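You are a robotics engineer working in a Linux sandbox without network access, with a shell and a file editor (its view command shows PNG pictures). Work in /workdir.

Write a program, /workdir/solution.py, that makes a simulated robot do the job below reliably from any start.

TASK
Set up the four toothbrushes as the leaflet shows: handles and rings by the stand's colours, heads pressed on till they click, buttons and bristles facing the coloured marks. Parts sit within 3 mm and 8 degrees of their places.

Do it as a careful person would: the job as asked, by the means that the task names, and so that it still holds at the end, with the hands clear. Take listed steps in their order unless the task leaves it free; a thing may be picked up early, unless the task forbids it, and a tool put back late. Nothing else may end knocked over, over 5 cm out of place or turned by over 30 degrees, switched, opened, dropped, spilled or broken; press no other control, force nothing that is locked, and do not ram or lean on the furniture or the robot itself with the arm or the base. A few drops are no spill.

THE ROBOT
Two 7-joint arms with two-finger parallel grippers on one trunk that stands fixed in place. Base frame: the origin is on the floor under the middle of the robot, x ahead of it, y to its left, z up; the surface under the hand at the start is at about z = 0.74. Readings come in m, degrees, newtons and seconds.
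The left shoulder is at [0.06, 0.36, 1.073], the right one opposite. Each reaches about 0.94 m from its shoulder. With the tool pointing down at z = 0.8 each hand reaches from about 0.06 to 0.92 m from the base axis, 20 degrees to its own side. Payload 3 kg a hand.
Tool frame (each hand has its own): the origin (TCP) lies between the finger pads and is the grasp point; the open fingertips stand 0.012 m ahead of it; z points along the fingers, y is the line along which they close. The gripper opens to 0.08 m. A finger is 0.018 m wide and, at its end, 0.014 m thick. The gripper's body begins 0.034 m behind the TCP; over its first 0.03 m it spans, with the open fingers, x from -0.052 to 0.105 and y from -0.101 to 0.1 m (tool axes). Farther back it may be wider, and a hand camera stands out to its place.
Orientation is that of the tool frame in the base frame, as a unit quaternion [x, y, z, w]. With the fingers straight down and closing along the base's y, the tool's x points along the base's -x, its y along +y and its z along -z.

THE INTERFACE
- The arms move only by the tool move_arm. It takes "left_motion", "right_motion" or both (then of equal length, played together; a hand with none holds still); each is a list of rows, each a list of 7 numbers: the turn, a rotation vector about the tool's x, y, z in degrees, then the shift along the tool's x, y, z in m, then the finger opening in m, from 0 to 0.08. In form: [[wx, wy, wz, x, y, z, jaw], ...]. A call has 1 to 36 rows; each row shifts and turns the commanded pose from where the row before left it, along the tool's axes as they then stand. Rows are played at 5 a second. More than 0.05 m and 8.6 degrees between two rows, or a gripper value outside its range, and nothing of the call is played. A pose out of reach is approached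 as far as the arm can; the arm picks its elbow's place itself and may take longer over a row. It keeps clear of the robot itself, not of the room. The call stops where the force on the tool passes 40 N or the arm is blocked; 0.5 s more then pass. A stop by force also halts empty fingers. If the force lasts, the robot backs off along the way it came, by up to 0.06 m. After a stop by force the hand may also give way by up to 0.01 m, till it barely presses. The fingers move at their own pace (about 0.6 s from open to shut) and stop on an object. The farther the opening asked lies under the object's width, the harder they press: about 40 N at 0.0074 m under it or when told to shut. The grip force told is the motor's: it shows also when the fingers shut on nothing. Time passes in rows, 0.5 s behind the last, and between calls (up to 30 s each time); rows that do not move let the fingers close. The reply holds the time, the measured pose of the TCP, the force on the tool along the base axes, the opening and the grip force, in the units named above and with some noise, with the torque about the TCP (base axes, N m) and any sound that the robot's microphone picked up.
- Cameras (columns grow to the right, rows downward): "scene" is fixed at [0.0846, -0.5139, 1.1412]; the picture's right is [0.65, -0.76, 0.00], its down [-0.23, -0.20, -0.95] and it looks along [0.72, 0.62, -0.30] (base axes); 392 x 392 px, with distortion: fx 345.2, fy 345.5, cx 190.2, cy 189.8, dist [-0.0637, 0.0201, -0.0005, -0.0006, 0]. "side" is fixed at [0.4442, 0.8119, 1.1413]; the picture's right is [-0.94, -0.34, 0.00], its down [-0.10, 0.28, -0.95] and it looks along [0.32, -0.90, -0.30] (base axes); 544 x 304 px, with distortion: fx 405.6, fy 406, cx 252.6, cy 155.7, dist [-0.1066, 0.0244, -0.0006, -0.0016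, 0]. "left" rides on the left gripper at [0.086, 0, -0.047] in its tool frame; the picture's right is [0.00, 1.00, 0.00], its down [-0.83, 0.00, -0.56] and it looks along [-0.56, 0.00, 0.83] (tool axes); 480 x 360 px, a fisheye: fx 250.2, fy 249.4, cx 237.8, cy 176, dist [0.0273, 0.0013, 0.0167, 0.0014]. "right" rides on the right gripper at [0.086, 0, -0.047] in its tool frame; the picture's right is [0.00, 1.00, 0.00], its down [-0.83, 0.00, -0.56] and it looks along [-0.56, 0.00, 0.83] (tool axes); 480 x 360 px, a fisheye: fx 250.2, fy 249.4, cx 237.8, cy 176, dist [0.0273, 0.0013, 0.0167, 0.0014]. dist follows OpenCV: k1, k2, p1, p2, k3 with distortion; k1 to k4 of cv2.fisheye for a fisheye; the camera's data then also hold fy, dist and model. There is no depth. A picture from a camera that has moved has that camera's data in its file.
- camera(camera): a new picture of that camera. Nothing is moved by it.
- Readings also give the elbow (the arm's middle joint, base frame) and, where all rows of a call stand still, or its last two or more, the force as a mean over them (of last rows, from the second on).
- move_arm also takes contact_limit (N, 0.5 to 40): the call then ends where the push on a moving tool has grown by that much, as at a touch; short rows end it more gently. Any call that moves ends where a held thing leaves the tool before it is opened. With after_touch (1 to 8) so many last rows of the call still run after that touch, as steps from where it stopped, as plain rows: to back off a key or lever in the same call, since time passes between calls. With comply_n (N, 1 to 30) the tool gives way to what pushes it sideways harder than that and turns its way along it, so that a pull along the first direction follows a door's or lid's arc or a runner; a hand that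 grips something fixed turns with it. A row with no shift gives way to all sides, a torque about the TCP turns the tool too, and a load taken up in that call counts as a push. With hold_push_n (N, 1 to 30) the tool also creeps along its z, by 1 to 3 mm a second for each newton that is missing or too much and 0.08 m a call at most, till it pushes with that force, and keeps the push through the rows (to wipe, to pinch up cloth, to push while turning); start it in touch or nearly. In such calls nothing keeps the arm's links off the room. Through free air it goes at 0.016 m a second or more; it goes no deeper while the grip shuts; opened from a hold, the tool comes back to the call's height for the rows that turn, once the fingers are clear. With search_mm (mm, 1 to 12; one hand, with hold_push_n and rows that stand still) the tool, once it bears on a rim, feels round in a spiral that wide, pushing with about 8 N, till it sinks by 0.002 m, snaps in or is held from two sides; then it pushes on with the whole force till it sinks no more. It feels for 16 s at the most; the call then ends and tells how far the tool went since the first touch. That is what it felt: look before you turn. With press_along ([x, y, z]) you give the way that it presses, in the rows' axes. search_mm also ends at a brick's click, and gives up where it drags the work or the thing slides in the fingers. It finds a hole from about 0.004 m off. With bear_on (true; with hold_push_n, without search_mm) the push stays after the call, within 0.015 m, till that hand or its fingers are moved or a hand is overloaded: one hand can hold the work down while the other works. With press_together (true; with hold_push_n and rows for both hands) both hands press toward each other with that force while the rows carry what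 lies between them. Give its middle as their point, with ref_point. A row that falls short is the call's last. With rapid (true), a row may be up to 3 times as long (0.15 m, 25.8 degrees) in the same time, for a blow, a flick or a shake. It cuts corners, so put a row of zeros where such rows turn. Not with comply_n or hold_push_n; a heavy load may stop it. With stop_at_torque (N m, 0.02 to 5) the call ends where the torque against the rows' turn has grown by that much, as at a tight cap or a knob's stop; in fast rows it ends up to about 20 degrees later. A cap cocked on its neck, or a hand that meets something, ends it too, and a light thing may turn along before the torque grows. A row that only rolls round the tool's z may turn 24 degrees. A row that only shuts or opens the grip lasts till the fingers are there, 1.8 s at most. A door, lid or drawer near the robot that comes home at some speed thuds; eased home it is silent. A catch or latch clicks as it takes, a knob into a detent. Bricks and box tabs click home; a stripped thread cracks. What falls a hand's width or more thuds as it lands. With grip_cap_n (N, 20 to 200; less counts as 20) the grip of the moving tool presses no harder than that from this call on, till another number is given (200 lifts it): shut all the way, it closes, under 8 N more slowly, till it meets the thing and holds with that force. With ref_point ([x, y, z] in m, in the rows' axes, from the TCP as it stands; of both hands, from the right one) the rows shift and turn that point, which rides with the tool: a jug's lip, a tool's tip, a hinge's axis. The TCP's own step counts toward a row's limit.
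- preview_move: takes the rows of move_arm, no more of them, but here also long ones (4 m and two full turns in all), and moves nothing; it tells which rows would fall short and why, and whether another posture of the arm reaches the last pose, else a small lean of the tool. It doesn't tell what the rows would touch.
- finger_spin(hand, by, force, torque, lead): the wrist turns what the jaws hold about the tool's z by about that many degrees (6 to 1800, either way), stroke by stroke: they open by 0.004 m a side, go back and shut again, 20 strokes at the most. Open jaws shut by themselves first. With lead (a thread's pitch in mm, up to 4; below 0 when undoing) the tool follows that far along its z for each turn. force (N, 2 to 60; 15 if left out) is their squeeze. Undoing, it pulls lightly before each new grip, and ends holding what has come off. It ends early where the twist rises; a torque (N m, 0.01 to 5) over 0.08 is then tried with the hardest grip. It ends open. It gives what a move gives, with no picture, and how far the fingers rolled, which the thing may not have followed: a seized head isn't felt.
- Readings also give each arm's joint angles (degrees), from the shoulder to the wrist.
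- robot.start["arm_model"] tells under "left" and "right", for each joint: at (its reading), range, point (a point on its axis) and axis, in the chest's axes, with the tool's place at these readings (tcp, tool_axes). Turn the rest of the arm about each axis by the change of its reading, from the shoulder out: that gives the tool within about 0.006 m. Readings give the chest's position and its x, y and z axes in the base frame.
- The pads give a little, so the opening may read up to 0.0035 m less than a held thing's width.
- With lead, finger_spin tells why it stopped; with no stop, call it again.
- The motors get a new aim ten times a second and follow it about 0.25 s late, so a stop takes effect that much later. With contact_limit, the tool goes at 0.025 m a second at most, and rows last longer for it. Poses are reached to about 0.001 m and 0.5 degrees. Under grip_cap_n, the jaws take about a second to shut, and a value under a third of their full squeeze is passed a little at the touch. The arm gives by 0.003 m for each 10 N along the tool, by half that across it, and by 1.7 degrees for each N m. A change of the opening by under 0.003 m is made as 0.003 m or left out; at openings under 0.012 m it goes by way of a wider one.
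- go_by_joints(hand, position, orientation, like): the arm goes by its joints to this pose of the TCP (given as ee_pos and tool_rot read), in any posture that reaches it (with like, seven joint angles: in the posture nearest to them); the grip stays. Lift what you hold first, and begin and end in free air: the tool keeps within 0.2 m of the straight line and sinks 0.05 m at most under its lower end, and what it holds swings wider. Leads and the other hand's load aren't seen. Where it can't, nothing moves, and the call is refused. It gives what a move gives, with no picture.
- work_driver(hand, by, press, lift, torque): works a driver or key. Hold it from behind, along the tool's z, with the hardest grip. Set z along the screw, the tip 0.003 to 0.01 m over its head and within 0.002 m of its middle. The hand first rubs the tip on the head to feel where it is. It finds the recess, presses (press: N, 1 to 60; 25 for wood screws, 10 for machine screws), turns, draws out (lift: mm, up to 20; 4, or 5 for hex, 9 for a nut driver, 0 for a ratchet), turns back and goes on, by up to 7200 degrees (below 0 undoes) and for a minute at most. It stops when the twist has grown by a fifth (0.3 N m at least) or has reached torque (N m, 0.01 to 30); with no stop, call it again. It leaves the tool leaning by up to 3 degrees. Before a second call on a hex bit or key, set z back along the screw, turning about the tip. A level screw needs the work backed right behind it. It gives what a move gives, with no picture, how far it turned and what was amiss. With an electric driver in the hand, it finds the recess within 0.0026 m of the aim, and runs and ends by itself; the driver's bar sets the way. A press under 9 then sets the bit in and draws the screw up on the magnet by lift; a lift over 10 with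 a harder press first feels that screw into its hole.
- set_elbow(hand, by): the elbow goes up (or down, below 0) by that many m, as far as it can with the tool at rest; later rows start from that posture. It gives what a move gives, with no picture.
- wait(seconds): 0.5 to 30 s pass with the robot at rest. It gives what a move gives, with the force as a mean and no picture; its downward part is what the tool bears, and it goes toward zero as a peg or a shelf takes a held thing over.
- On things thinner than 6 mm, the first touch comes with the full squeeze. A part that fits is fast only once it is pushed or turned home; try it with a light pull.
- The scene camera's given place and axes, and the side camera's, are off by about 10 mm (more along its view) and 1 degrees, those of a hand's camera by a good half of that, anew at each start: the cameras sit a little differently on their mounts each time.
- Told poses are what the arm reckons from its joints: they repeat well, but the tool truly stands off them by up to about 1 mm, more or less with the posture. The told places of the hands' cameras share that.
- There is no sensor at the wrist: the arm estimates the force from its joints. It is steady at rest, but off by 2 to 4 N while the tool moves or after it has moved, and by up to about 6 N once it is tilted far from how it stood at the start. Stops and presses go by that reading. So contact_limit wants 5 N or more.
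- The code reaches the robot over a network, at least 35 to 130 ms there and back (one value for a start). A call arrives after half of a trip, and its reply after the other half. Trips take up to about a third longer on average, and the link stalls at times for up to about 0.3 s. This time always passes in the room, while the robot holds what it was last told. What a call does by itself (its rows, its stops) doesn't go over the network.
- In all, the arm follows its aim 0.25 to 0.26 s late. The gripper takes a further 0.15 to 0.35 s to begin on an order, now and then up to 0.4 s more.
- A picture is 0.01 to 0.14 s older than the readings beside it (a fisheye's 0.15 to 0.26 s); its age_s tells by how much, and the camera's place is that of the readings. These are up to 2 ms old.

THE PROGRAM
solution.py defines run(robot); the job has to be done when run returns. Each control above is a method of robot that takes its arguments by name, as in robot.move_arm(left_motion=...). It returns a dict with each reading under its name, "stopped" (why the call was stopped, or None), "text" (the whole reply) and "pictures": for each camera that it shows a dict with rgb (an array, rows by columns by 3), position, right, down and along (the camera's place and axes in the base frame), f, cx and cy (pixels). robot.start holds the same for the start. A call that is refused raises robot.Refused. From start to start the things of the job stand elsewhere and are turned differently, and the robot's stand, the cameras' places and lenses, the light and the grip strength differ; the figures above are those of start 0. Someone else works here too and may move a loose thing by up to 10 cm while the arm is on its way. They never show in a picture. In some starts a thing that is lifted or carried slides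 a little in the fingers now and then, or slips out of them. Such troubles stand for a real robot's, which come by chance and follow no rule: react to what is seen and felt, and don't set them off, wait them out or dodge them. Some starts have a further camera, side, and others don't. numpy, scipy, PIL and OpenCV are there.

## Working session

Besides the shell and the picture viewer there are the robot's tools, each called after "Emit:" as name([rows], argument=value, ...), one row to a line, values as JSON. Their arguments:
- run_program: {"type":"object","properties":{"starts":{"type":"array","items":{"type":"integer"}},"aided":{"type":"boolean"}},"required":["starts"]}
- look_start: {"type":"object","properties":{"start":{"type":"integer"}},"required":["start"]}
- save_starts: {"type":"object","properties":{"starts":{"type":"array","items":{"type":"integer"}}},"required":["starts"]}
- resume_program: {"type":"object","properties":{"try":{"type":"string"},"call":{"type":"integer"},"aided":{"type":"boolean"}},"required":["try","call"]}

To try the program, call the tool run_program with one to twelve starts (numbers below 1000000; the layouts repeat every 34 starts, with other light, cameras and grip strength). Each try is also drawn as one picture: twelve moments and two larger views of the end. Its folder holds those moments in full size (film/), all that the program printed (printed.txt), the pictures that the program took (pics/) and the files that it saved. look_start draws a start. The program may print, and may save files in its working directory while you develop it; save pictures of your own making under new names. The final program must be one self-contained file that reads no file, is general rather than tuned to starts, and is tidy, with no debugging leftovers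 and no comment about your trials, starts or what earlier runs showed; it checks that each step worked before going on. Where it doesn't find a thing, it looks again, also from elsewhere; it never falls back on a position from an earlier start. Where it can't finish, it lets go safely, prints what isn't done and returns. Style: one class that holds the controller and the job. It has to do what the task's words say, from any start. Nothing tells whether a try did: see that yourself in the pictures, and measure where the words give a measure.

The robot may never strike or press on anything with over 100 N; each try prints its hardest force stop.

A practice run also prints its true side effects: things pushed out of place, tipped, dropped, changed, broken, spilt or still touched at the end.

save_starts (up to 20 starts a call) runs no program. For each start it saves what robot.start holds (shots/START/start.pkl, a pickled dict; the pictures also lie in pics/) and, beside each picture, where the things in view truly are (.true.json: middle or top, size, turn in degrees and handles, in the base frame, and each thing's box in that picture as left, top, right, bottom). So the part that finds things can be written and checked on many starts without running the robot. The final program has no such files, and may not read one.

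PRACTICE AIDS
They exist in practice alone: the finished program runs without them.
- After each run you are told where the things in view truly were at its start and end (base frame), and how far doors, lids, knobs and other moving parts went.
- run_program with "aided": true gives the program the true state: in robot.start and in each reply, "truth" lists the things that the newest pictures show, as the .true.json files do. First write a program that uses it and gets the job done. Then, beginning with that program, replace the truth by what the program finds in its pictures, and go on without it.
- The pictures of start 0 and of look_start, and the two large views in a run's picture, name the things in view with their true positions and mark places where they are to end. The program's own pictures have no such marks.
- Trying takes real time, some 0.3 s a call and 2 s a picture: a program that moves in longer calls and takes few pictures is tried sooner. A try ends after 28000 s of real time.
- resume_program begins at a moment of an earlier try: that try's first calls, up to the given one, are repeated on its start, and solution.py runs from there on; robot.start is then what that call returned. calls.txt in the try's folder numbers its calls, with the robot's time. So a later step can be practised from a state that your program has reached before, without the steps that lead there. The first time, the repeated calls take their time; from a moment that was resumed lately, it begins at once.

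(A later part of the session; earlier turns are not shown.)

```bash
cd /workdir && cat src/c_plan.py
```

```text
    # ------------------------------------------------------------------ planning

    def postures(self, hand, p, R):
        """The arm at each of these poses, and the strain on it, which is infinite where it cannot come down there."""
        q, reached = self.inverse(hand, p, R)
        above, reached_above = self.inverse(hand, p + 0.06 * UP, R)
        bend, wrist = np.degrees(np.minimum(q, above)[:, [3, 5]].T)
        bearing = heading(p - self.arms[hand].points[0])
        strain = ((np.maximum(0, 50 - bend) / 16) ** 2 + (np.maximum(0, 5 - wrist) / 20) ** 2
                  + (bearing / 50) ** 2 + q[:, 2] ** 2 / 2 + q[:, 4] ** 2)
        smooth = np.abs(above - q).max(1) < 0.6
        return self.forward(hand, q), np.where(reached & reached_above & smooth, strain, np.inf)

    def reach(self, kind, foot):
        """Postures and their costs for each hand, grasp and azimuth at an upright part's place."""
        key = (kind, *np.round(foot / 0.003))
        if key not in self.reaches:
            shape, tables = KINDS[kind], []
            tilt, height, extra = np.repeat(shape.grasps, len(AZIMUTHS), 0).T
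            azimuth = np.tile(AZIMUTHS, len(shape.grasps))
            for hand in HANDS:
                at, strain = self.postures(hand, foot + height[:, None] * UP, tool_axes(azimuth, tilt))
                cost = strain + ((azimuth - heading(foot - self.arms[hand].points[0])) / 60) ** 2 + extra
                tables.append(Record(at=at, cost=np.where(self.headroom(at, shape.opening) > 0.0005, cost, np.inf)))
            self.reaches[key] = tables
        return self.reaches[key]

    def grasp_gaps(self, kind, foot, balls):
        balls = balls[np.linalg.norm(balls[:, :2] - foot[:2], axis=1) < 0.4]
        return np.concatenate([self.gaps(table.at, KINDS[kind].opening, balls) for table in self.reach(kind, foot)])

    def grasp_costs(self, part, foot, gaps):
        """Costs by hand and grasp (rows) and by azimuth (columns)."""
        cost = np.concatenate([table.cost for table in self.reach(part.kind, foot)])
        return (cost + self.crowding(part, gaps)).reshape(-1, len(AZIMUTHS))

    def crowding(self, part, gaps):
        """The cost of narrow gaps. After setbacks it is shuffled, so that another grasp gets its turn."""
        shuffle = self.random.uniform(0, 0.4 * max(0, part.setbacks - 2), len(gaps))
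        return np.where(gaps > 0.0015, 3 * np.maximum(0, 1 - gaps / 0.012) ** 2 + shuffle, np.inf)

    def spare_places(self, part):
        """Free spots in front of and beside the stand where a part can be set down, the handiest first."""
        balls = self.obstacles([part])
        spots = [(self.stand.top + self.stand.axes @ [x, y, 0]) * [1, 1, 0] + TABLE * UP
                 for x in (0.04, 0.1, 0.15) for y in np.arange(-0.42, 0.43, 0.06)]
        spots = [spot for spot in spots if np.linalg.norm(balls[:, :2] - spot[:2], axis=1).min() > 0.055]
        if self.stranded and self.stranded.foot is not None:
            spots = [spot for spot in spots if np.linalg.norm(spot - self.stranded.foot) > 0.18]
        return sorted(spots, key=lambda spot: abs(spot[1]) + abs(spot[0] - 0.7))[:10]

    @staticmethod
    def route(costs, turn, round_part, turns_in_seat):
        """The cheapest chain of regrasps from the first place to the last that turns a part by `turn` steps.

        Gives its cost and its first link: the next place, the hand-and-grasp row and both azimuth columns.
        """
        last, columns = len(costs) - 1, np.arange(len(AZIMUTHS))
        change = (columns - columns[:, None]) % TURNS
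        pairs = {(a, b): costs[a][:, :, None] + costs[b][:, None] + REGRASP_COST + 0.01 * abs(columns - columns[:, None])
                 for a in range(last + turns_in_seat) for b in range(last + 1)
                 if a == b or b == last or (a == 0 and a < last)}
        rest = (np.arange(TURNS)[:, None] - np.arange(TURNS)) % TURNS
        links = {}
        for key, pair in pairs.items():
            links[key] = np.full(TURNS, np.inf)
            np.minimum.at(links[key], change.ravel(), pair.min(0).ravel())
        to_go = np.full((last + 1, TURNS), np.inf)
        to_go[last, slice(None) if round_part else 0] = 0
        for _ in range(3):
            for (a, b), link in links.items():
                to_go[a] = np.minimum(to_go[a], (link + to_go[b][rest]).min(1))
        totals = {b: pair + to_go[b][(turn - change) % TURNS] for (a, b), pair in pairs.items() if a == 0}
        best = min(totals, key=lambda b: totals[b].min())
        return totals[best].min(), best, *np.unravel_index(totals[best].argmin(), totals[best].shape)

    def plan(self, parts):
        """The first move of the cheapest order in which these upright parts can be brought to their seats."""
        if not parts:
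            return None
        kind, facing = parts[0].kind, heading(self.stand.axes[:, 0])
        seats = [self.seat(part) for part in parts]
        now = [part_balls(kind, part.foot, part.axes) for part in parts]
        later = [part_balls(kind, seat, self.stand.axes) for seat in seats]
        places, gaps = [], []
        for part, seat in zip(parts, seats):
            spots = [part.foot] if self.is_seated(part) else [part.foot, *self.spare_places(part)[:3], seat]
            fixed = self.obstacles([*parts, *self.brush(part)])
            places.append(spots)
            gaps.append([[self.grasp_gaps(kind, spot, balls) for balls in [*now, *later, fixed]] for spot in spots])

        @lru_cache(None)
        def best(done):
            options = []
            for i in set(range(len(parts))) - done:
                present = [j + len(parts) * (j in done) for j in range(len(parts)) if j != i] + [-1]
                costs = [self.grasp_costs(parts[i], spot, np.min([gap[j] for j in present], 0))
                         for spot, gap in zip(places[i], gaps[i])]
                turn = wrap(facing - heading(parts[i].axes[:, 0]))
                cost, *link = self.route(costs, round(turn / AZIMUTH_STEP), kind == "ring",
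                                         kind == "handle" or len(costs) == 1)
                total = min(cost, 100 - 10 * len(done)) + best(done | {i})[0]
                options.append((total + 1e3 * (np.isinf(cost) and not done), cost, i, turn, link))
            return min(options, default=(0,))

        total, cost, i, turn, (place, row, first, second) = best(frozenset())
        if np.isinf(cost):
            return None
        grasps = KINDS[kind].grasps
        tilt, height, _ = grasps[row % len(grasps)]
        spare = wrap(turn - AZIMUTHS[second] + AZIMUTHS[first])
        spare = spare if abs(spare) <= AZIMUTH_STEP / 2 and kind != "ring" else 0
        turn = AZIMUTHS[second] - AZIMUTHS[first] + spare
        goal = Record(foot=places[i][place], axes=yawed(heading(parts[i].axes[:, 0]) + turn),
                      is_seat=place == len(places[i]) - 1, in_place=place == 0)
        return Record(part=parts[i], hand=HANDS[row // len(grasps)], height=height, offset=np.zeros(3),
                      R=tool_axes(AZIMUTHS[first] - spare / 2, tilt), opening=KINDS[kind].opening, goal=goal)

    def grasp_point(self, part, height, offset, R):
        """Where the TCP goes to take a part, with the fingertips kept off the ground."""
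        p = part.foot + np.multiply.outer(height, part.axes[:, 2]) + offset
        p[..., 2] = np.maximum(p[..., 2], self.ground(p) + tip_drop(R) + 0.001)
        return p

    @staticmethod
    def hold_of(move, p, R):
        """How a part comes to sit between fingers that shut on it at this pose."""
        part = move.part
        middle, axes = (part.foot + move.height * part.axes[:, 2] - p) @ R * [1, 0, 1], R.T @ part.axes
        turn = unit(np.cross(axes[:, 2], axes[:, 2] * [1, 0, 1])) * np.arcsin(abs(axes[1, 2]))
        axes = Rotation.from_rotvec(turn).as_matrix() @ axes
        if part.kind == "ring" and axes[2, 2] > 0.1 * axes[0, 2]:
            axes = axes * [1, -1, -1]
        return Record(hand=move.hand, part=part, foot=middle - move.height * axes[:, 2], axes=axes,
                      opening=move.opening)

    def odd_grasps(self, part, balls, movable=()):
        """Moves that take a fallen or hemmed-in part in any way that there is room for, the cheapest first.

        Each lists the movable parts that are in its way.
        """
        shape, upright, along = KINDS[part.kind], is_upright(part), part.axes[:, 2]
        skews = (0, -25, 25, -50, 50) if part.kind == "head" else (0,)
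        turns = np.arange(0, 360, 15) if upright else np.add.outer((0, 180), skews).ravel()
        shifts = (0, -.005, .005) if part.kind == "ring" else (0,)
        tilts = (-35, -20, 0, 20, 35, 45, 50, 65)
        height, turn, tilt, shift = np.transpose(list(product(shape.holds, turns, tilts, shifts)))
        R = tool_axes(heading(along) + turn, tilt)
        offset = shift[:, None] * np.cross(UP, R[:, :, 1])
        p = self.grasp_point(part, height, offset, R)
        skew = np.arcsin(np.abs(R[:, :, 1] @ along))
        radius = np.interp(height - 0.009, *np.transpose(shape.profile))
        opening = 2 * radius / np.cos(skew) + 0.022 * np.tan(skew) + 0.012
        bite = part.foot[2] + height * along[2] - p[:, 2] + tip_drop(R)
        swung = part.foot + height[:, None] * (along - unit(along - R[:, :, 1] * (R[:, :, 1] @ along)[:, None]))
        swing_gap = (np.linalg.norm(swung[:, None] - balls[:, :3], axis=2) - balls[:, 3]).min(1)
        balls = np.r_[balls, part_balls(part.kind, part.foot, part.axes)]
        balls = balls[np.linalg.norm(balls[:, :2] - part.foot[:2], axis=1) < 0.45]
        moves = []
        for hand in HANDS:
            at, cost = self.postures(hand, p, R)
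            hits = np.array([self.gaps(at, opening, part_balls(other.kind, other.foot, other.axes)) < 0.005
                             for other in movable], bool).reshape(-1, len(p))
            cost += self.crowding(part, self.gaps(at, opening, balls)) + 3 * skew + 100 * np.abs(shift) + 8 * hits.sum(0)
            cost += 10 * np.abs(height - (0.75 if upright else 0.4) * shape.length)
            free = (np.isfinite(cost) & (bite > 0.0025) & ((skew < 0.2) | (swing_gap > 0.005))
                    & (self.headroom(at, opening) > 0.0005))
            moves += [Record(part=part, hand=hand, height=height[i], offset=offset[i], p=p[i], R=R[i], goal=None,
                             opening=opening[i], cost=cost[i], hindrances=list(compress(movable, hits[:, i])))
                      for i in np.flatnonzero(free)]
        return sorted(moves, key=lambda move: move.cost)

    def resting_places(self, held, balls, lying):
        """Goals on free spots where a part that is held like this can be stood or laid, the cheapest first.

        A ring that is let go at a slant falls flat by itself.
        """
        part, shape, spots = held.part, KINDS[held.part.kind], self.spare_places(held.part)
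        slant = np.degrees(np.arctan2(held.axes[0, 2], -held.axes[2, 2]))
        tilt = slant - np.copysign(90, slant) if lying else np.clip(slant, -15, 45) if part.kind == "ring" else slant
        if not spots or abs(tilt) > 72 or (not lying and abs(slant - tilt) > 52):
            return []
        R = tool_axes(np.tile(np.arange(0, 360, 15), len(spots)), tilt)
        axes, (heights, radii) = R @ held.axes, np.transpose(shape.profile)
        foot = np.repeat(spots, 24, 0) - axes[:, :, 2] * [1, 1, 0] * shape.length * 0.55
        foot[:, 2] -= (heights * axes[0, 2, 2] - radii * np.hypot(*axes[0, :2, 2])).min()
        lack = max(0, TABLE + 0.001 + tip_drop(R[0]) - (foot - R @ held.foot)[0, 2])
        if lack > 0.001 and not lying and part.kind != "ring":
            return []
        foot[:, 2] += lack
        at, cost = self.postures(held.hand, foot - R @ held.foot, R)
        free = np.flatnonzero(np.isfinite(cost) & (self.headroom(at, held.opening) > 0.0005))
        at = Record(**{name: values[free] for name, values in vars(at).items()})
        gaps = self.gaps(at, held.opening, balls, part_balls(part.kind, held.foot, held.axes))
        cost = cost[free] + 3 * np.maximum(0, 1 - gaps / 0.05) ** 2 + 4 * np.abs(foot[free, 1])
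        if part.kind == "head" and not lying:
            cost += np.abs(wrap(heading(axes[free, :, 0]) - heading(self.stand.axes[:, 0]))) / 60
        return [Record(foot=foot[free[i]], axes=axes[free[i]], is_seat=False, in_place=False, cost=cost[i])
                for i in np.argsort(cost) if gaps[i] > 0.012]

    def righting(self, moves, balls, known):
        """Of these moves, the best one after which the part can be stood up; `known` keeps what was worked out."""
        best, lowest = None, np.inf
        for move in moves:
            if move.cost > lowest - 1:
                break
            held = self.hold_of(move, move.p, move.R)
            key = move.hand, move.height, *np.round(held.axes[::2, 2] * 20)
            if key not in known:
                known[key] = min((goal.cost for goal in self.resting_places(held, balls, False)), default=np.inf)
            if move.cost + known[key] < lowest:
                best, lowest = move, move.cost + known[key]
        return best

    def rescue(self, part):
        """A move that takes a fallen or hemmed-in part away, if possible so that it can be stood up."""
        balls = self.obstacles([part, *self.riders(part)])
        moves = self.odd_grasps(part, balls)
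        return self.righting(moves, balls, {}) or next(iter(moves), None)

    def clearing(self, part):
        """A move that takes away one of the fewest things that keep the hands from a part."""
        movable = [other for other in self.parts if other is not part and other.foot is not None
                   and (other.kind == "handle" or not self.is_seated(other))
                   and all(rider.kind == "ring" for rider in self.riders(other))]
        balls = self.obstacles([part, *movable, *chain(*map(self.riders, movable))])
        for move in self.odd_grasps(part, balls, movable)[:6]:
            aside = next(filter(None, map(self.rescue, move.hindrances)), None)
            if aside:
                self.stranded = part
                return aside
        return None

    def ways_down(self, held):
        """Goals for a held part: standing if that can be done, else lying so that it can be stood up next."""
        balls, known = self.obstacles([held.part]), {}
        yield from self.resting_places(held, balls, False)[:4]
        goals = self.resting_places(held, balls, True)
        for goal in goals[:60]:
            laid = Record(**{**vars(held.part), "foot": goal.foot, "axes": goal.axes})
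            move = self.righting(self.odd_grasps(laid, balls), balls, known)
            if move and move.cost < 5:
                yield goal
        yield from goals[:2]

    def brush(self, part):
        """The parts that are already seated where this one belongs."""
        return [other for other in self.parts if other.colour == part.colour and self.is_seated(other)]

    def riders(self, part):
        """The parts that go along with this one when it is lifted."""
        return [other for other in self.brush(part) if part.kind == "handle" and other is not part]

    def handle(self, colour):
        return next(part for part in self.parts if part.kind == "handle" and part.colour == colour)

    def seat(self, part):
        """Where the middle of a part's foot belongs."""
        if part.kind == "handle":
            y = STAND_PLACES[self.stand.colours.index(part.colour)]
            return self.stand.top + self.stand.axes @ [WELL_X, y, -WELL_DEPTH]
        handle = self.handle(part.colour)
        return handle.foot + handle.axes[:, 2] * KINDS[part.kind].seat

    def is_seated(self, part):
        if part.foot is None or self.handle(part.colour).foot is None:
            return False
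        offset = part.foot - self.seat(part)
        return is_upright(part) and np.linalg.norm(offset[:2]) < 0.004 and abs(offset[2]) < 0.014
```

```bash
cd /workdir && cat src/d_look.py
```

```text
    # ------------------------------------------------------------------ looking

    def look(self, hand):
        self.now = self.robot.wait(seconds=0.5)
        picture = self.robot.camera(camera=hand)["pictures"][hand]
        return make_view(picture, self.now[hand + "_ee_pos"], self.now[hand + "_width"], self.mount[hand])

    def tour(self, hand, poses, count=None):
        """Takes pictures from the first `count` of these poses that the hand can get to."""
        views = []
        for p, R in poses:
            try:
                self.travel(hand, p, R)
            except NoWay:
                continue
            views.append(self.look(hand))
            if len(views) == count:
                break
        return views

    def look_at(self, hand, target, stances, count=None):
        turns = [(distance, tool_axes(self.arms[hand].side * azimuth, tilt)) for distance, azimuth, tilt in stances]
        poses = [(target - R @ (CAMERA_PLACE + distance * CAMERA_AXES[2]), R) for distance, R in turns]
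        return self.tour(hand, poses, count)

    def look_closely(self, spot, stances, count=2):
        """Pictures of a spot, by the nearer hand if it gets there."""
        near, far = HANDS if spot[1] > 0 else HANDS[::-1]
        return self.look_at(near, spot, stances, count) or self.look_at(far, spot, stances, count)

    def sights(self, views, leave_out=(), subject=np.zeros((0, 4))):
        """Pairs the views with masks that leave out the known parts, or those of them that may hide a subject."""
        balls = self.obstacles(leave_out, only_parts=True)
        return [(view, open_sight(view, balls, subject)) for view in views]

    def fit_part(self, part, views, foot, axes, freedom, pivot=None):
        """Fits a part to the views, starting from a pose; its score tells how well edges and paint agree."""
        shape = KINDS[part.kind]
        on_brush = self.handle(part.colour).foot is not None and np.linalg.norm(foot - self.seat(part)) < 0.015
        company = [other for other in self.brush(part) if other is not part and on_brush]
        kinds, middle = [other.kind for other in company], foot + axes[:, 2] * shape.length / 2
        sights = self.sights(showing_well(views, middle, shape.sight), [part, *company], part_balls(part.kind, foot, axes))
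        floor = self.ground(foot) - 0.002 if part.kind == "handle" and axes[2, 2] > 0.9 else 0
        fit = fit_model(sights, partial(part_edges, part.kind, kinds), foot, axes, freedom,
                        middle if pivot is None else pivot, floor)
        if fit is None:
            return Record(support=0, score=0)
        painted, seen = 0, 4
        if part.kind == "head" and not is_upright(fit):
            painted += 3 * share(sights, "white", fit.origin + part_core("head", "white") @ fit.axes.T).mean()
        for view, mask in sights:
            skin = part_skin(part.kind, kinds, (eye(view) - fit.origin) @ fit.axes)
            if len(skin):
                pixels = project(view, fit.origin + skin @ fit.axes.T)
                painted += sample(view.paints[paint_of(part)] * mask, pixels).sum()
                seen += sample(mask, pixels).sum()
        return Record(foot=fit.origin, axes=fit.axes, sights=sights, support=fit.support, paint=painted / seen,
                      score=fit.support * min(1, 4 * painted / seen))

    def spots(self, part, views, fallen):
        """Where the middle of a standing or fallen part's paint may be, to judge by the colours in the views."""
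        shape, sights, rest = KINDS[part.kind], self.sights(views, [part]), self.ground(GRID)
        if part.kind == "handle" and not fallen:
            rest = rest - WELL_DEPTH * covers(self.stand, GRID)
        heights = [shape.profile[0][1]] if fallen else shape.paint_heights
        size = shape.length / 7 if fallen and part.kind != "ring" else max(shape.width / 3, 0.004)
        shares = layer(sights, paint_of(part), [rest + height for height in heights])
        if part.kind == "head" and fallen:
            margin = Record(top=self.stand.top, axes=self.stand.axes, size=STAND_SIZE + 0.01)
            shares += layer(sights, "white", [rest + heights[0]]) * ~covers(margin, GRID)
        cells = peaks(shares * ~covers(self.leaflet, GRID + TABLE * UP), size, 4)
        spots = [GRID[cell] + (rest[cell] + np.mean(heights)) * UP for cell in cells]
        return [spot for spot in spots
                if part.kind != "ring" or np.all(np.linalg.norm((self.pegs() - spot)[:, :2], axis=1) > 0.011)]

    def likely_poses(self, part):
        """Where a part was last and where it belongs; for a ring also the board's pegs."""
        poses, handle = [] if part.foot is None else [(part.foot, part.axes)], self.handle(part.colour)
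        if part.kind == "handle":
            return poses or [(self.seat(part), self.stand.axes)]
        if handle.foot is not None and is_upright(handle):
            poses += [(self.seat(part) + proud * UP, self.stand.axes) for proud in (0, .006, .011)]
        return poses + [(peg, np.eye(3)) for peg in self.pegs() if part.kind == "ring" and not self.is_seated(part)]

    def standing_poses(self, part, views):
        """Upright poses that put a part's paint on the spots where the views show it."""
        middle = [.006 * (part.kind == "head"), 0, np.mean(KINDS[part.kind].paint_heights)]
        for spot, turn in product(self.spots(part, views, False), range(0, 360, 30 if part.kind == "head" else 360)):
            yield spot - yawed(turn) @ middle, yawed(turn)
        for offset in (-.013, -.006, .006, .013) if part.kind == "ring" else ():
            y = STAND_PLACES[self.stand.colours.index(part.colour)] + offset
            yield self.stand.top + self.stand.axes @ [MARK_X, y, 0], np.eye(3)

    def fallen_poses(self, part, views):
        for spot in self.spots(part, views, True):
            sights = self.sights(showing_well(views, spot, KINDS[part.kind].sight), [part])
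            if sights:
                poses = settle(part, sights, spot, self.ground)
                yield from poses[:4]
                if part.kind == "head":
                    yield from ((foot, axes @ yawed(roll)) for foot, axes in poses[:2] for roll in range(60, 360, 60))

    def locate(self, part, views):
        """Finds a part in the views, wherever it stands or lies; tells whether it did."""
        choices = [self.likely_poses(part), self.standing_poses(part, views), self.fallen_poses(part, views)]
        others = [other.foot for other in self.parts if other is not part and other.kind == part.kind
                  and other.foot is not None]
        part.near = part.near if part.foot is None else part.foot
        part.foot, best = None, Record(score=0)
        for poses, handicap in zip(choices[:1] if part.clicked else choices, (0, 0, 0.05)):
            fits = [self.fit_part(part, views, foot, axes, 2 * self.play_of(part, foot, axes)) for foot, axes in poses
                    if all(np.linalg.norm(foot - other) > 0.012 for other in others)]
            fit = max(fits, key=lambda fit: fit.score, default=Record(score=0))
            if fit.score > 0.3:
                fit = self.fit_part(part, views, fit.foot, fit.axes, 0.7 * self.play_of(part, fit.foot, fit.axes))
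            self.note("locate", part, fit, fits)
            if fit.score - handicap > best.score:
                best = fit
            if best.score > 0.6:
                break
        if best.score < 0.45:
            return False
        if part.kind == "handle" and is_upright(best):
            facing = self.button_heading(part, best)
            if facing is None:
                part.near = best.foot
                return False
            best.axes = yawed(facing)
            best.foot[2] = self.ground(best.foot) - WELL_DEPTH * covers(self.stand, best.foot)
        part.foot, part.axes = best.foot, best.axes
        return True

    def button_heading(self, part, fit):
        """Where an upright handle's button faces, or None if no view shows it well."""
        facing, contrast = find_button(fit.sights, fit.foot)
        self.note("button", part, facing, contrast)
        if contrast < 0.15:
            return None
        for _ in range(2):
            turns, weights, axes = [], [], yawed(facing)
            button = fit.foot + axes @ [BUTTON_X, 0, BUTTON_HEIGHT]
            for view, mask in fit.sights:
                ray = (eye(view) - button) @ axes
                if abs(heading(ray)) < 56 and sample(mask, project(view, button[None]))[0] > 0.99:
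                    own = self.fit_part(part, [view], fit.foot, axes, freedoms((.002, .002, 0), (0, 0, 10)))
                    if own.support > 0.4:
                        turns.append(wrap(heading(own.axes[:, 0]) - facing))
                        weights.append((ray[0] / (ray @ ray)) ** 2)
            if sum(weights) < 1:
                return None
            facing += np.average(turns, weights=weights)
        return facing

    def search(self, part, views):
        """Locates a part, if need be with closer looks at the likely spots, which are added to the views."""
        if self.locate(part, views):
            return
        spots = [] if part.near is None else [np.r_[part.near[:2], TABLE + 0.03]]
        visited = []
        for spot in spots + self.spots(part, views, True) + self.spots(part, views, False):
            if all(np.linalg.norm((spot - other)[:2]) > 0.06 for other in visited):
                visited.append(spot)
                views += self.look_closely(spot, ROUND_VIEWS if part.kind == "handle" else CLOSE_VIEWS, 3)
                if self.locate(part, views):
                    return

    def play_of(self, part, foot, axes):
        """The ways in which a resting part may be a little off a pose."""
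        spin = 5 * (part.kind != "ring")
        if axes[2, 2] > 0.9:
            return freedoms((.002, .002, .001 * covers(self.stand, foot)), (0, 0, spin))
        return np.r_[freedoms((.003, .003, .001), (0, 0, 4)), freedoms(turn=(1.5, 1.5, 2 * spin), axes=axes)]

    def calibrate(self, hand, views):
        """Finds how a hand's camera sits on its mount, from views of the stand; adds to the views."""
        for stances in STAND_VIEWS:
            views += self.look_at(hand, self.stand.top, stances)
            sightings = []
            for sight in self.sights(views):
                fit = fit_model([sight], stand_edges, self.stand.top, self.stand.axes, freedoms((.007,) * 3, (1, 1, 1)))
                fit = fit and fit_model([sight], stand_edges, fit.origin, fit.axes, freedoms((.002, .002, .01), (3, 3, 1)))
                if fit and fit.support > 0.7 and fit.extent > 80:
                    sightings.append((sight[0], fit))
            if len(sightings) >= 4:
                top, axes, misfit, pads = fit_mount(self.mount[hand], sightings, self.stand.top, self.stand.axes)
                self.note("mount", hand, len(sightings), misfit, pads)
                if misfit < 40 * len(sightings):
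                    self.stand.top, self.stand.axes = top * [1, 1, 0] + self.stand.top * UP, axes
                    self.calibrated.add(hand)
                    return

    def find_furniture(self, views):
        """Updates the places of the stand, the board and the leaflet."""
        sights = self.sights(views)
        fit = fit_stand(sights, self.stand.top, self.stand.axes, 0.003)
        if not fit or fit.support < 0.6:
            moved = find_stand(sights)
            fit = moved and fit_stand(sights, moved.top, moved.axes, 0.003)
        if fit and fit.support > 0.6:
            self.stand.top, self.stand.axes = np.r_[fit.origin[:2], self.stand.top[2]], fit.axes
        self.board = find_board(sights) or self.board
        self.leaflet = find_leaflet(sights) or self.leaflet
        self.reaches.clear()

    def missing(self, *kinds):
        return [part for part in self.wanted(*kinds) if part.foot is None]

    def take_stock(self, views, last_chance):
        """Finds all things in the views; a hand goes down for the small parts once it knows where the handles are."""
        self.find_furniture(views)
        if any(map(self.is_seated, self.parts)):
            views += self.look_closely(self.stand.top + 0.13 * UP, FRONT_VIEWS)
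        for part in sorted(self.wanted("handle"), key=lambda part: part.foot is None):
            self.search(part, views)
        if last_chance or not self.missing("handle"):
            if self.board and not all(map(self.is_seated, self.parts)):
                views += self.look_closely(self.board.top + 0.03 * UP, CLOSE_VIEWS)
            for part in sorted(self.wanted("ring", "head"), key=lambda part: part.foot is None):
                self.search(part, views)
            self.share_heads()

    def share_heads(self):
        """Gives each loose head the handle that lies on its side of the row."""
        loose = [part for part in self.parts if part.kind == "head" and part.foot is not None and not self.is_seated(part)]
        colours = sorted((part.colour for part in loose), key=self.stand.colours.index)
        for part, colour in zip(sorted(loose, key=lambda part: part.foot @ self.stand.axes[:, 1]), colours):
            part.colour = colour

    def survey(self):
        """Looks the table over, from more places if need be, until everything on it is found."""
        views = {hand: [] for hand in HANDS}
        for hand in HANDS:
            p = self.pose(hand)[0]
            if p[2] < 1.06:
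                self.slide(hand, np.r_[p[:2], 1.08])
            self.set_jaw(hand, 0.08)
        for stances in OVERVIEWS:
            for hand in HANDS:
                side = self.arms[hand].side
                views[hand] += self.tour(hand, [(np.array([x, side * y, z]), tool_axes(side * azimuth, tilt))
                                                for x, y, z, azimuth, tilt in stances])
                self.stand = self.stand or find_stand(self.sights(views[hand]))
                if self.stand and hand not in self.calibrated:
                    self.calibrate(hand, views[hand])
            if len(self.calibrated) == 2:
                self.take_stock(views["left"] + views["right"], stances is OVERVIEWS[-1])
                if not self.missing(*KINDS):
                    return
        if len(self.calibrated) < 2:
            raise Trouble("the stand does not show well")

    def examine(self, hand, part):
        """Measures a resting part again from where the hand is."""
        freedom, leeway = 1.4 * self.play_of(part, part.foot, part.axes), 0.012
        if is_upright(part):
            freedom, leeway = freedoms((.003, .003, 0), (0, 0, 7 * (part.kind == "head"))), 0.006
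        fit = self.fit_part(part, [self.look(hand)], part.foot, part.axes, freedom)
        self.note("examine", part, fit)
        middle = KINDS[part.kind].length / 2 * UP
        if fit.support < 0.35 or np.linalg.norm(fit.foot - part.foot + (fit.axes - part.axes) @ middle) > leeway:
            raise Trouble(f"the {label(part)} is not where it was")
        part.foot, part.axes = fit.foot, fit.axes

    def examine_hold(self):
        """Measures how the held part sits in the fingers; gives the picture."""
        self.check_hold()
        held, view = self.held, self.look(self.held.hand)
        part, across = held.part, view.R[:, 1]
        part.foot, part.axes = view.p + view.R @ held.foot, view.R @ held.axes
        own = np.c_[np.cross(across, part.axes[:, 2]), across, part.axes[:, 2]]
        freedom = freedoms((.0004, .0004, .0015), (.7, 2, 4 * (part.kind == "head")), own)
        fits = [self.fit_part(part, [view], part.foot, part.axes, doubt * freedom, view.p) for doubt in (1, 2.5, 5)]
        fit = fits[np.argmax([fit.support - 0.03 * i for i, fit in enumerate(fits)])]
        if fit.support:
            fit = self.fit_part(part, [view], fit.foot, fit.axes, freedom, view.p)
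        self.note("hold", part, fit, fits)
        if fit.support < 0.35:
            raise Unseen(f"the {label(part)} does not show between the fingers")
        part.foot, part.axes = fit.foot, fit.axes
        held.foot, held.axes = (fit.foot - view.p) @ view.R, view.R.T @ fit.axes
        return view

    def examine_seat(self, part, view):
        """Measures the well or the handle that takes a part."""
        if part.kind == "handle":
            fit = fit_stand(self.sights([view]), self.stand.top, self.stand.axes, 0.002)
            self.note("well", part, fit)
            if not fit or fit.support < 0.6:
                raise Trouble("the stand is not where it was")
            self.stand.top, self.stand.axes = np.r_[fit.origin[:2], self.stand.top[2]], fit.axes
            return
        handle = self.handle(part.colour)
        foot, doubt = handle.foot, 0.002
        for other in reversed([other for other in self.brush(part) if other is not part]):
            lift = KINDS[other.kind].seat * UP
            fit = self.fit_part(other, [view], foot + lift, other.axes, freedoms((doubt, doubt, 0)))
            self.note("host", other, fit)
            if fit.support < 0.3:
                raise Trouble(f"the {label(other)} is not where it was")
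            foot, doubt = fit.foot - lift, 0.0006
        handle.foot = foot

    def inspect(self):
        """Measures the parts in the stand from the front."""
        views = self.look_closely(self.stand.top + 0.13 * UP, FRONT_VIEWS)
        for part in list(filter(self.is_seated, self.wanted(*KINDS))):
            foot = part.foot
            if not self.locate(part, views):
                part.foot = foot
                raise Trouble(f"the {label(part)} does not show in its place")
```

```bash
cd /workdir && cat src/e_job.py src/z_dev.py src/t_mc.py
```

```text
    # ------------------------------------------------------------------ handling

    def hover(self, hand, p, R, rise):
        """Goes above and behind a pose, from where the camera looks down at it; gives the rise."""
        behind = -(R @ CAMERA_PLACE) * [1, 1, 0] * (R[2, 0] > 0.1)
        for extra, back in sorted(product(np.arange(0, .2, .02), (1, .5, 0)),
                                  key=lambda option: option[0] + 0.08 * (1 - option[1])):
            above = p + (rise + extra) * UP
            q, reached = self.inverse(hand, np.linspace(above + back * behind, above, 5), R)
            if reached.all() and self.clearance(hand, q).min() > 0.009:
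                self.travel(hand, above + back * behind, R)
                return rise + extra
        raise NoWay("there is no room above a place")

    def descend(self, hand, p, R, entry, beyond=0.0):
        """Lowers the tool to a pose, steering until it is `entry` above it; gives the height that remains."""
        for height in (entry + 0.008, entry + 0.003, entry + 0.0015, -beyond):
            if self.slide(hand, p + height * UP, R, step=0.005 if height > entry else 0.003, contact_limit=7):
                break
        return self.pose(hand)[0][2] - p[2]

    def top_of(self, part):
        """The height of the highest point at a part's place."""
        parts = [part, *self.brush(part)] if self.is_seated(part) else [part]
        return max(part_balls(one.kind, one.foot, one.axes)[:, 2:].sum(1).max() for one in parts)

    def pick(self, move):
        """Takes a part and lifts it off its place, or only a little if it is just to be turned there."""
        part, hand, R = move.part, move.hand, move.R
        grasp = partial(self.grasp_point, part, move.height, move.offset, R)
        self.set_jaw(hand, move.opening)
        rise = self.hover(hand, grasp(), R, max(self.top_of(part) + 0.03 - grasp()[2], 0.05))
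        for _ in range(2):
            self.examine(hand, part)
            self.glide(hand, grasp() + rise * UP, R)
        if self.descend(hand, grasp(), R, 0.003) > 0.003:
            raise Trouble(f"something is in the way to the {label(part)}")
        self.examine(hand, part)
        if np.linalg.norm((grasp() - self.pose(hand)[0])[:2]) > 0.0005:
            self.slide(hand, np.r_[grasp()[:2], self.pose(hand)[0][2]], R, contact_limit=7)
        self.set_jaw(hand, 0.0)
        self.note("shut", part)
        if not 0.5 < self.now[hand + "_width"] / KINDS[part.kind].width < 2.2:
            self.set_jaw(hand, move.opening)
            raise Trouble(f"the fingers have missed the {label(part)}")
        p, R = self.pose(hand)
        self.held = self.hold_of(move, p, R)
        for rider in self.riders(part):
            rider.foot = None
        if part is self.stranded:
            self.stranded = None
        if not (move.goal and move.goal.in_place):
            self.glide(hand, p + (KINDS[part.kind].depth + 0.01) * UP, step=0.006)
        elif part.kind != "head":
            self.glide(hand, p + 0.003 * UP)
        self.examine_hold()

    def check_hold(self):
        held = self.held
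        if self.now[held.hand + "_width"] < 0.003 or "left the tool" in self.now["text"]:
            held.part.near, held.part.foot, self.held = self.pose(held.hand)[0], None, None
            self.set_jaw(held.hand, held.opening)
            raise Trouble(f"the {label(held.part)} has slipped out of the fingers")

    def tool_for(self, goal):
        """The tool's pose at which the held part is let go at a goal; a ring drops the last bit onto its seat."""
        part, R = self.held.part, goal.axes @ self.held.axes.T
        foot = self.seat(part) if goal.is_seat else goal.foot
        p = foot - R @ self.held.foot
        if goal.is_seat and part.kind == "ring":
            p[2] = max(p[2] + 0.0025, foot[2] + 0.001 + tip_drop(R))
        return p, R

    def align(self, goal):
        """Turns the held part to a goal where it is, and lowers it there."""
        hand, (p, R) = self.held.hand, self.tool_for(goal)
        self.slide(hand, np.r_[p[:2], self.pose(hand)[0][2]], R)
        self.check_hold()
        self.slide(hand, p - 0.001 * UP, R, step=0.002, contact_limit=7)

    def put(self, goal):
        """Brings the held part upright to a goal and lets it go there."""
        part, hand = self.held.part, self.held.hand
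        if goal.in_place:
            self.align(goal)
        elif goal.is_seat:
            self.insert(goal)
        elif not self.lower(goal):
            raise Trouble(f"something is under the {label(part)}")
        self.check_hold()
        if goal.is_seat and part.kind == "head":
            self.press()
        p, R = self.pose(hand)
        part.foot = self.seat(part) if goal.is_seat else np.r_[(p + R @ self.held.foot)[:2], goal.foot[2]]
        part.axes = goal.axes
        self.release(self.top_of(part) + 0.035)
        self.examine(hand, part)

    def lower(self, goal):
        """Lowers the held part onto a free spot; tells whether it got there."""
        hand = self.held.hand
        rise = self.hover(hand, *self.tool_for(goal), 0.03)
        for _ in range(2):
            p, R = self.tool_for(goal)
            self.glide(hand, p + rise * UP, R)
            with suppress(Unseen):
                self.examine_hold()
        return self.descend(hand, *self.tool_for(goal), 0.0, 0.003) < 0.007

    def insert(self, goal):
        """Lowers the held part into its well or onto its handle, looking anew whenever it meets the rim."""
        part, hand, shape = self.held.part, self.held.hand, KINDS[self.held.part.kind]
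        for offset in TRIAL_OFFSETS:
            rise = self.hover(hand, *self.tool_for(goal), shape.depth + 0.02)
            self.examine_seat(part, self.examine_hold())
            p, R = self.tool_for(goal)
            self.glide(hand, p + rise * UP, R)
            self.examine_hold()
            p, R = self.tool_for(goal)
            self.glide(hand, p + offset + rise * UP, R)
            left = self.descend(hand, p + offset, R, shape.mouth, 0.001)
            self.note("down", part, offset, left)
            self.check_hold()
            if part.kind == "head" and left > shape.inside:
                self.push(12)
                left = self.pose(hand)[0][2] - p[2]
                self.note("nudged", part, offset, left)
            if left < shape.inside:
                self.examine_hold()
                if np.linalg.norm((part.foot - self.seat(part))[:2]) < 0.005:
                    if part.kind == "head" and self.askew(part) > 3:
                        self.align(goal)
                    return
            self.slide(hand, p + rise * UP, R, step=0.01)
        raise Trouble(f"the {label(part)} does not go in")

    def push(self, force):
        hand = self.held.hand
        self.play(hand, [[0, 0, 0, 0, 0, 0, 0]] * 10, hold_push_n=force, press_along=(-UP @ self.pose(hand)[1]).tolist())

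    def press(self):
        """Presses the held head down, harder each time, until it clicks."""
        part, hand = self.held.part, self.held.hand
        for force in (14, 20, 25, 30):
            if not part.clicked:
                self.push(force)
                self.note("press", part, force)
        for _ in range(4):
            if not part.clicked and 20 < self.now[hand + "_force"][2] < 36:
                self.slide(hand, self.pose(hand)[0] - 0.001 * UP)
                self.note("press", part, "more")
        for _ in range(4):
            push = self.now[hand + "_force"][2]
            if push > 5:
                self.slide(hand, self.pose(hand)[0] + 0.0003 * (push - 2) * UP)
        self.note("eased", part)

    def release(self, height):
        held, self.held = self.held, None
        self.set_jaw(held.hand, held.opening)
        p = self.pose(held.hand)[0]
        self.glide(held.hand, np.r_[p[:2], max(height, p[2] + 0.02)], step=0.012)

    def set_down(self):
        """Frees the hand of its part: in its seat if it is there, else on a free spot, else on what lies below."""
        self.check_hold()
        held, part, hand = self.held, self.held.part, self.held.hand
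        p, R = self.pose(hand)
        part.foot, part.axes = p + R @ held.foot, R @ held.axes
        for goal in [] if self.is_seated(part) else self.ways_down(held):
            with suppress(NoWay):
                self.note("set down", part, goal)
                self.lower(goal)
                break
        else:
            self.slide(hand, np.r_[self.pose(hand)[0][:2], TABLE], step=0.005, contact_limit=7)
        self.check_hold()
        p, R = self.pose(hand)
        part.foot, part.axes = p + R @ held.foot, R @ held.axes
        self.note("let go", part)
        self.release(self.top_of(part) + 0.035)

    # ------------------------------------------------------------------ the job

    def askew(self, part):
        return abs(wrap(heading(part.axes[:, 0]) - heading(self.stand.axes[:, 0])))

    def is_done(self, part):
        if not self.is_seated(part):
            return False
        if part.kind == "head":
            return part.clicked and self.askew(part) < 6.5
        if any(other.kind == "head" for other in self.brush(part)):
            return True
        return self.askew(part) < 3.5 if part.kind == "handle" else part.foot[2] - self.seat(part)[2] < 0.0025

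    def wanted(self, *kinds):
        """The parts of these kinds that have not been given up."""
        return [part for part in self.parts if part.kind in kinds and part.setbacks < MOST_SETBACKS]

    def next_move(self):
        """The next move of the first step that is not finished, once the steps before it have been inspected."""
        hopeless = {part.colour for part in self.parts if part.setbacks >= MOST_SETBACKS}
        if self.stranded and self.stranded.foot is not None and self.stranded.colour not in hopeless:
            move = self.rescue(self.stranded) or self.clearing(self.stranded)
            if move:
                return move
        self.stranded = None
        for kind in KINDS:
            waiting = [part for part in self.wanted(kind) if part.colour not in hopeless and not self.is_done(part)]
            if not waiting and kind not in self.inspected:
                self.inspect()
                self.inspected.add(kind)
                return self.next_move()
            if waiting:
                self.inspected.discard(kind)
                move = next(filter(None, self.options([part for part in waiting if part.foot is not None])), None)
                if move:
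                    return move
                self.concern = waiting[0]
                self.concern.setbacks += 2
                raise Trouble(f"the {label(self.concern)} is not to be seen or not to be reached")
        return None

    def options(self, parts):
        """Moves that get on with these parts, in the order of preference; None stands for one that cannot be made."""
        loose = [part for part in parts if not self.is_seated(part)]
        yield from map(self.rescue, [part for part in loose if not is_upright(part)])
        yield self.plan(list(filter(is_upright, parts)))
        yield from map(self.rescue, filter(is_upright, loose))
        yield from map(self.clearing, loose)

    def work(self):
        """Makes move after move; after any trouble it frees the hand and looks everything over."""
        unsure, troubles = True, 0
        for _ in range(MOST_MOVES):
            try:
                if self.held:
                    self.set_down()
                self.concern = None
                if unsure:
                    self.survey()
                move = self.next_move()
                if move is None:
                    return
                self.note("move", move)
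                self.concern, unsure = move.part, move.goal is None or bool(self.riders(move.part))
                move.part.setbacks += move.goal is None
                self.pick(move)
                if move.goal:
                    self.put(move.goal)
            except (Trouble, self.robot.Refused) as trouble:
                self.note("TROUBLE", trouble)
                print(f"Looking again: {trouble}.")
                unsure, troubles = True, troubles + 1
                if self.concern:
                    self.concern.setbacks += 1
                if troubles == MOST_TROUBLES:
                    return

    def run(self):
        self.work()
        with suppress(Trouble, self.robot.Refused):
            if self.held:
                self.set_down()
        for hand in HANDS:
            with suppress(Trouble, self.robot.Refused):
                self.park(hand)
        undone = [label(part) for part in self.parts if not self.is_done(part)]
        print("Not done: " + ", ".join(undone) + "." if undone else "All four toothbrushes are set up.")


def run(robot):
    ToothbrushJob(robot).run()


import pickle, traceback
np.set_printoptions(suppress=True,linewidth=200,legacy='1.25')
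class Dev(ToothbrushJob):
    log=[]; lines=[]; tag='survey'; T=None; hand='left'
    def say(s,*a): s.lines.append('%4.0f '%s.now['time_s']+' '.join(map(str,a)))
    def look(s,hand):
        s.now=s.robot.wait(seconds=.5); s.hand=hand
        L=s.robot.camera(camera=hand); P=dict(L['pictures'][hand]); P['png']=cv2.imencode('.png',P.pop('rgb'))[1]; s.T=L.get('truth')
        import sys; tag=sys._getframe(1).f_code.co_name
        s.log.append(dict(tag=tag,cam=hand,pic=P,truth=s.T,mount=s.mount[hand].copy(),now={k:v for k,v in s.now.items() if k not in('pictures','truth','text')},
            state=pickle.dumps((s.stand,s.board,s.parts,s.held))))
        return make_view(L['pictures'][hand], s.now[hand + "_ee_pos"], s.now[hand + "_width"], s.mount[hand])
    def play(s,hand,rows,**o):
        r=super().play(hand,rows,**o); s.heard(); return r
    def heard(s):
        for l in s.now['text'].split('\n'):
            if l.startswith(('heard','out of')) or (l.startswith('stopped') and 'force on the tool changed' not in l): s.say('   !!',l[:150])
    def err(s,part,foot,axes):
        if not s.T: return ''
        n={'handle':f'{part.colour} toothbrush handle','ring':f'{part.colour} marker ring','head':'brush head'}[part.kind]
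        T=[t for t in s.T if t['name']==n]
        if not T: return 'unseen'
        c=foot+axes@[.0017*(part.kind=='head'),0,KINDS[part.kind].length/2]
        t=min(T,key=lambda t:np.linalg.norm(t['centre']-c))
        return 'err %s'%((c-t['centre'])*1e3).round(1).tolist()+('' if part.kind=='ring' else ' yaw%+.0f'%wrap(heading(axes[:,0])-t['yaw']+90))+(' TILT %s'%t['tilt'] if t['tilt'] else '')
    def note(s,tag,*a):
        n=len(s.log)-1; h=s.hand; L=s.now
        if tag in('examine','hold','host'):
            p,f=a[:2]
            if not f.support: return s.say(' ',n,tag,'NO FIT')
            d=Rotation.from_matrix(f.axes@p.axes.T).as_rotvec(degrees=True)
            s.say(' ',n,tag,'sup %.2f'%f.support,'d',((f.foot-p.foot)*1e3).round(1).tolist(),'rot',d.round(1).tolist() if abs(d).max()>.3 else '',s.err(p,f.foot,f.axes),[round(x.support,2) for x in a[2]] if tag=='hold' and f.support<.6 else '')
        elif tag=='well': s.say(' ',n,tag,a[1] and ('sup %.2f'%a[1].support,((a[1].origin-s.stand.top)*1e3).round(1).tolist()))
        elif tag=='locate':
            p,f,fs=a
            if fs: s.say(' ',n,'locate',p.colour,p.kind,len(fs),'%.2f'%f.score,*((f.foot.round(3).tolist(),'sup %.2f paint %.2f'%(f.support,f.paint),'hd %.0f up %.2f'%(heading(f.axes[:,0]),f.axes[2,2])) if f.score else ()))
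        elif tag=='button': s.say('    button',a[1],'%.2f'%a[2])
        elif tag=='move':
            m=a[0]; g=m.goal; s.hand=m.hand; s.say('MOVE',m.part.colour,m.part.kind,m.hand,'tilt %.0f az %.0f h %.4f'%(np.degrees(np.arctan2(m.R[2,0],-m.R[2,2])),wrap(heading(m.R[:,1])+90),m.height),*(('turn %.0f'%wrap(heading(g.axes[:,0])-heading(m.part.axes[:,0])),'seat' if g.is_seat else 'spare','inplace'*bool(g.in_place)) if g else ('RESCUE open %.3f cost %.1f up %.2f'%(m.opening,m.cost,m.part.axes[2,2]),)),m.part.foot.round(3).tolist())
        elif tag=='set down': s.say('  setdown',a[1].foot.round(3).tolist(),'up %.2f cost %.1f'%(a[1].axes[2,2],a[1].cost))
        elif tag=='let go': s.say('  letgo',a[0].foot.round(4).tolist(),'up %.2f'%a[0].axes[2,2],'z',L[h+'_ee_pos'][2],'F',L[h+'_force'],'w',L[h+'_width'])
        elif tag in('shut','down','nudged','press','eased'): s.say('  ',tag,*[(np.round(np.array(x)*1e3,1).tolist() if tag in('down','nudged') else x) for x in a[1:]],'z',L[h+'_ee_pos'][2],'F',L[h+'_force'],'w',L[h+'_width'],*(('q',[round(v) for v in L[h+'_joint angles']]) if tag in('shut','down') else ()))
        else: s.say(tag,*a)
    def report(s,tag):
        if s.stand: s.say(tag,' '.join('%s%s:%s'%(p.colour[0],p.kind[:2],'?' if p.foot is None else '%s/%.0f'%(((p.foot-s.seat(p))*1e3).round(1).tolist(),wrap(heading(p.axes[:,0])-heading(s.stand.axes[:,0]))*(p.kind!='ring'))) for p in s.parts if p.foot is None or s.is_seated(p)))
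    def inspect(s): super().inspect(); s.report('INSPECT')
    def survey(s): super().survey(); s.report('SURVEY')
    def pick(s,m):
        super().pick(m)
        k=m.part.kind; s.count[k]=s.count.get(k,0)+bool(m.goal and not m.goal.in_place)
        if k in DROPS and s.count[k]==s.when[k] and k not in s.dropped:
            s.dropped.add(k); h=m.hand; p,R=s.pose(h); u=s.rng.uniform()
            if u>.4:
                g=s.tool_for(m.goal)[0]; f=s.rng.uniform(.1,.9); top=max(p[2],(g[2]+.06 if k!='handle' else 1.07) if f>.5 else p[2]+s.rng.uniform(.02,.1))
                for top in np.arange(top,1.15,.02):
                    to=np.r_[(p+f*(g-p))[:2],top]; q,ok=s.inverse(h,np.linspace(np.r_[p[:2],top],to,8),R)
                    if ok.all() and s.clearance(h,q).min()>.012:
                        s.glide(h,np.r_[p[:2],top]); s.glide(h,to); break
            s.say('DROP',k,s.pose(h)[0].round(3).tolist()); s.set_jaw(h,.05); s.now=s.robot.wait(seconds=1); s.heard()
            s.now['text']+=' left the tool'; s.check_hold()
DROPS=__DROPS__
def run(robot):
    J=Dev(robot); J.rng=np.random.default_rng(int(abs(robot.start['left_ee_pos'][0]*1e4+robot.start['right_ee_pos'][1]*1e7))); J.count={}; J.dropped=set(); J.when={k:J.rng.integers(1,5) for k in KINDS}
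    try: J.run()
    except Exception: J.say(traceback.format_exc()); print('CRASH')
    pickle.dump(J.log,open('log.pkl','wb')); open('dev.txt','w').write('\n'.join(J.lines).replace(', ',' ')+'\n')
    print('moves',sum('MOVE' in l for l in J.lines),[l[5:70] for l in J.lines if 'TROUBLE' in l])
from tj import *
def world(J,T):
    heads=[]
    for t in T:
        n=t['name']; c=np.array(t['centre']); A=yawed(t['yaw']-90)
        if 'stand' in n: J.stand=Record(top=np.r_[c[:2],.77],axes=A,size=STAND_SIZE,colours=list(COLOURS))
        elif 'board' in n: J.board=Record(top=np.r_[c[:2],.754],axes=A,size=BOARD_SIZE)
        elif 'leaf' in n:
            B=yawed(t['yaw']+90); J.leaflet=Record(top=np.r_[c[:2],.871]-B[:,0]*.023,axes=B@Rotation.from_euler('y',-62,degrees=True).as_matrix(),size=LEAFLET_SIZE)
        else:
            k='handle' if 'handle' in n else 'ring' if 'ring' in n else 'head'
            f=np.r_[c[:2],t['foot_top_z'][0]]-(A[:,0]*.0023 if k=='head' else 0)
            if k=='head': heads.append((f,A))
            else: p=next(p for p in J.parts if p.kind==k and p.colour==n.split()[0]); p.foot,p.axes=f,A
    for p,(f,A) in zip(J.parts[8:],sorted(heads,key=lambda h:-h[0][1])): p.foot,p.axes=f,A
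def seat(J,p): p.foot,p.axes,p.clicked=J.seat(p),J.stand.axes,p.kind=='head'
def play(J,until,out):
    J.inspect=lambda:None
    for it in range(30):
        if until(): return True
        if max(p.setbacks for p in J.parts)>6: return False
        try: m=J.next_move()
        except Trouble: return False
        if m is None: return True
        p=m.part; riders=J.riders(p)
        if p is J.stranded: J.stranded=None
        if m.goal: g=m.goal; out.append(p.colour[0]+p.kind[:2]+('>' if g.is_seat else '~')); p.foot,p.axes=g.foot,g.axes; p.clicked=g.is_seat and p.kind=='head'
        else:
            p.setbacks+=1; g=next(J.ways_down(J.hold_of(m,m.p,m.R)),None)
            if g is None: out.append('NOWAYDOWN'); return False
            p.foot,p.axes=g.foot.copy(),g.axes
            if p.kind=='ring' and abs(p.axes[2,2])>.5: p.foot[2]=TABLE; p.axes=np.eye(3)
            out.append(p.colour[0]+p.kind[:2]+('^' if is_upright(p) else '_')+'%.0f'%m.cost)
        for r in riders: r.foot=J.seat(r)
    return False
if __name__=='__main__':
  kind=sys.argv[1]; rng=np.random.default_rng(int(sys.argv[3])); ok=0; n=0
  for s in eval(sys.argv[2]):
    J=Off(); world(J,truth(s)); out=[]; t0=time.time(); rng=np.random.default_rng(s+100*int(sys.argv[3]))
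    if kind=='none':
        r=play(J,lambda:False,out); print(s,r,len(out),' '.join(o for o in out if '>' not in o),'%.0fs'%(time.time()-t0),flush=True); continue
    k=list(KINDS).index(kind); order=[J.parts[4*k+i] for i in rng.permutation(4)]; i=rng.integers(4); p=order[i]
    for q in J.parts[:4*k]+order[:i]: seat(J,q)
    f=max(0,rng.uniform(-1,1)); c0=p.foot+f*(J.seat(p)-p.foot); L=KINDS[kind].length; balls=J.obstacles([p])
    for tries in range(10000):
        c=c0+(1+tries/300)*rng.normal(size=3)*[1,1,0]*{'handle':.06,'ring':.025,'head':.035}[kind]
        A=np.eye(3) if kind=='ring' else Rotation.from_euler('ZYZ',[rng.uniform(0,360),90,rng.choice([90,-90])],degrees=True).as_matrix()
        c[2]=J.ground(c)+(.004 if kind=='ring' else KINDS[kind].profile[0][1]+.0005); b=part_balls(kind,c-A[:,2]*L/2,A)
        hi=balls[balls[:,2]+balls[:,3]>c[2]]
        if (np.linalg.norm(b[:,None,:3]-hi[:,:3],axis=2)-b[:,3:]-hi[:,3]).min()>-.001 and J.ground(b[:,:3]).max()<=J.ground(c) and not covers(J.leaflet,c): break
    p.foot,p.axes=c-A[:,2]*L/2,A
    r=play(J,lambda:J.is_done(p),out); ok+=r; n+=1
    if not r: pickle.dump((J.stand,J.board,J.leaflet,J.parts,[q is p for q in J.parts].index(True)),open(f'/tmp/f_{kind}{s}.pkl','wb'))
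    if not r or len(out)>9: print(s,'ok ' if r else 'FAIL',p.colour[0],((c-J.stand.top)@J.stand.axes).round(3),'hd %.0f'%heading(A[:,2]),' '.join(out),'%.0fs'%(time.time()-t0),flush=True)
  print(ok,n)
```

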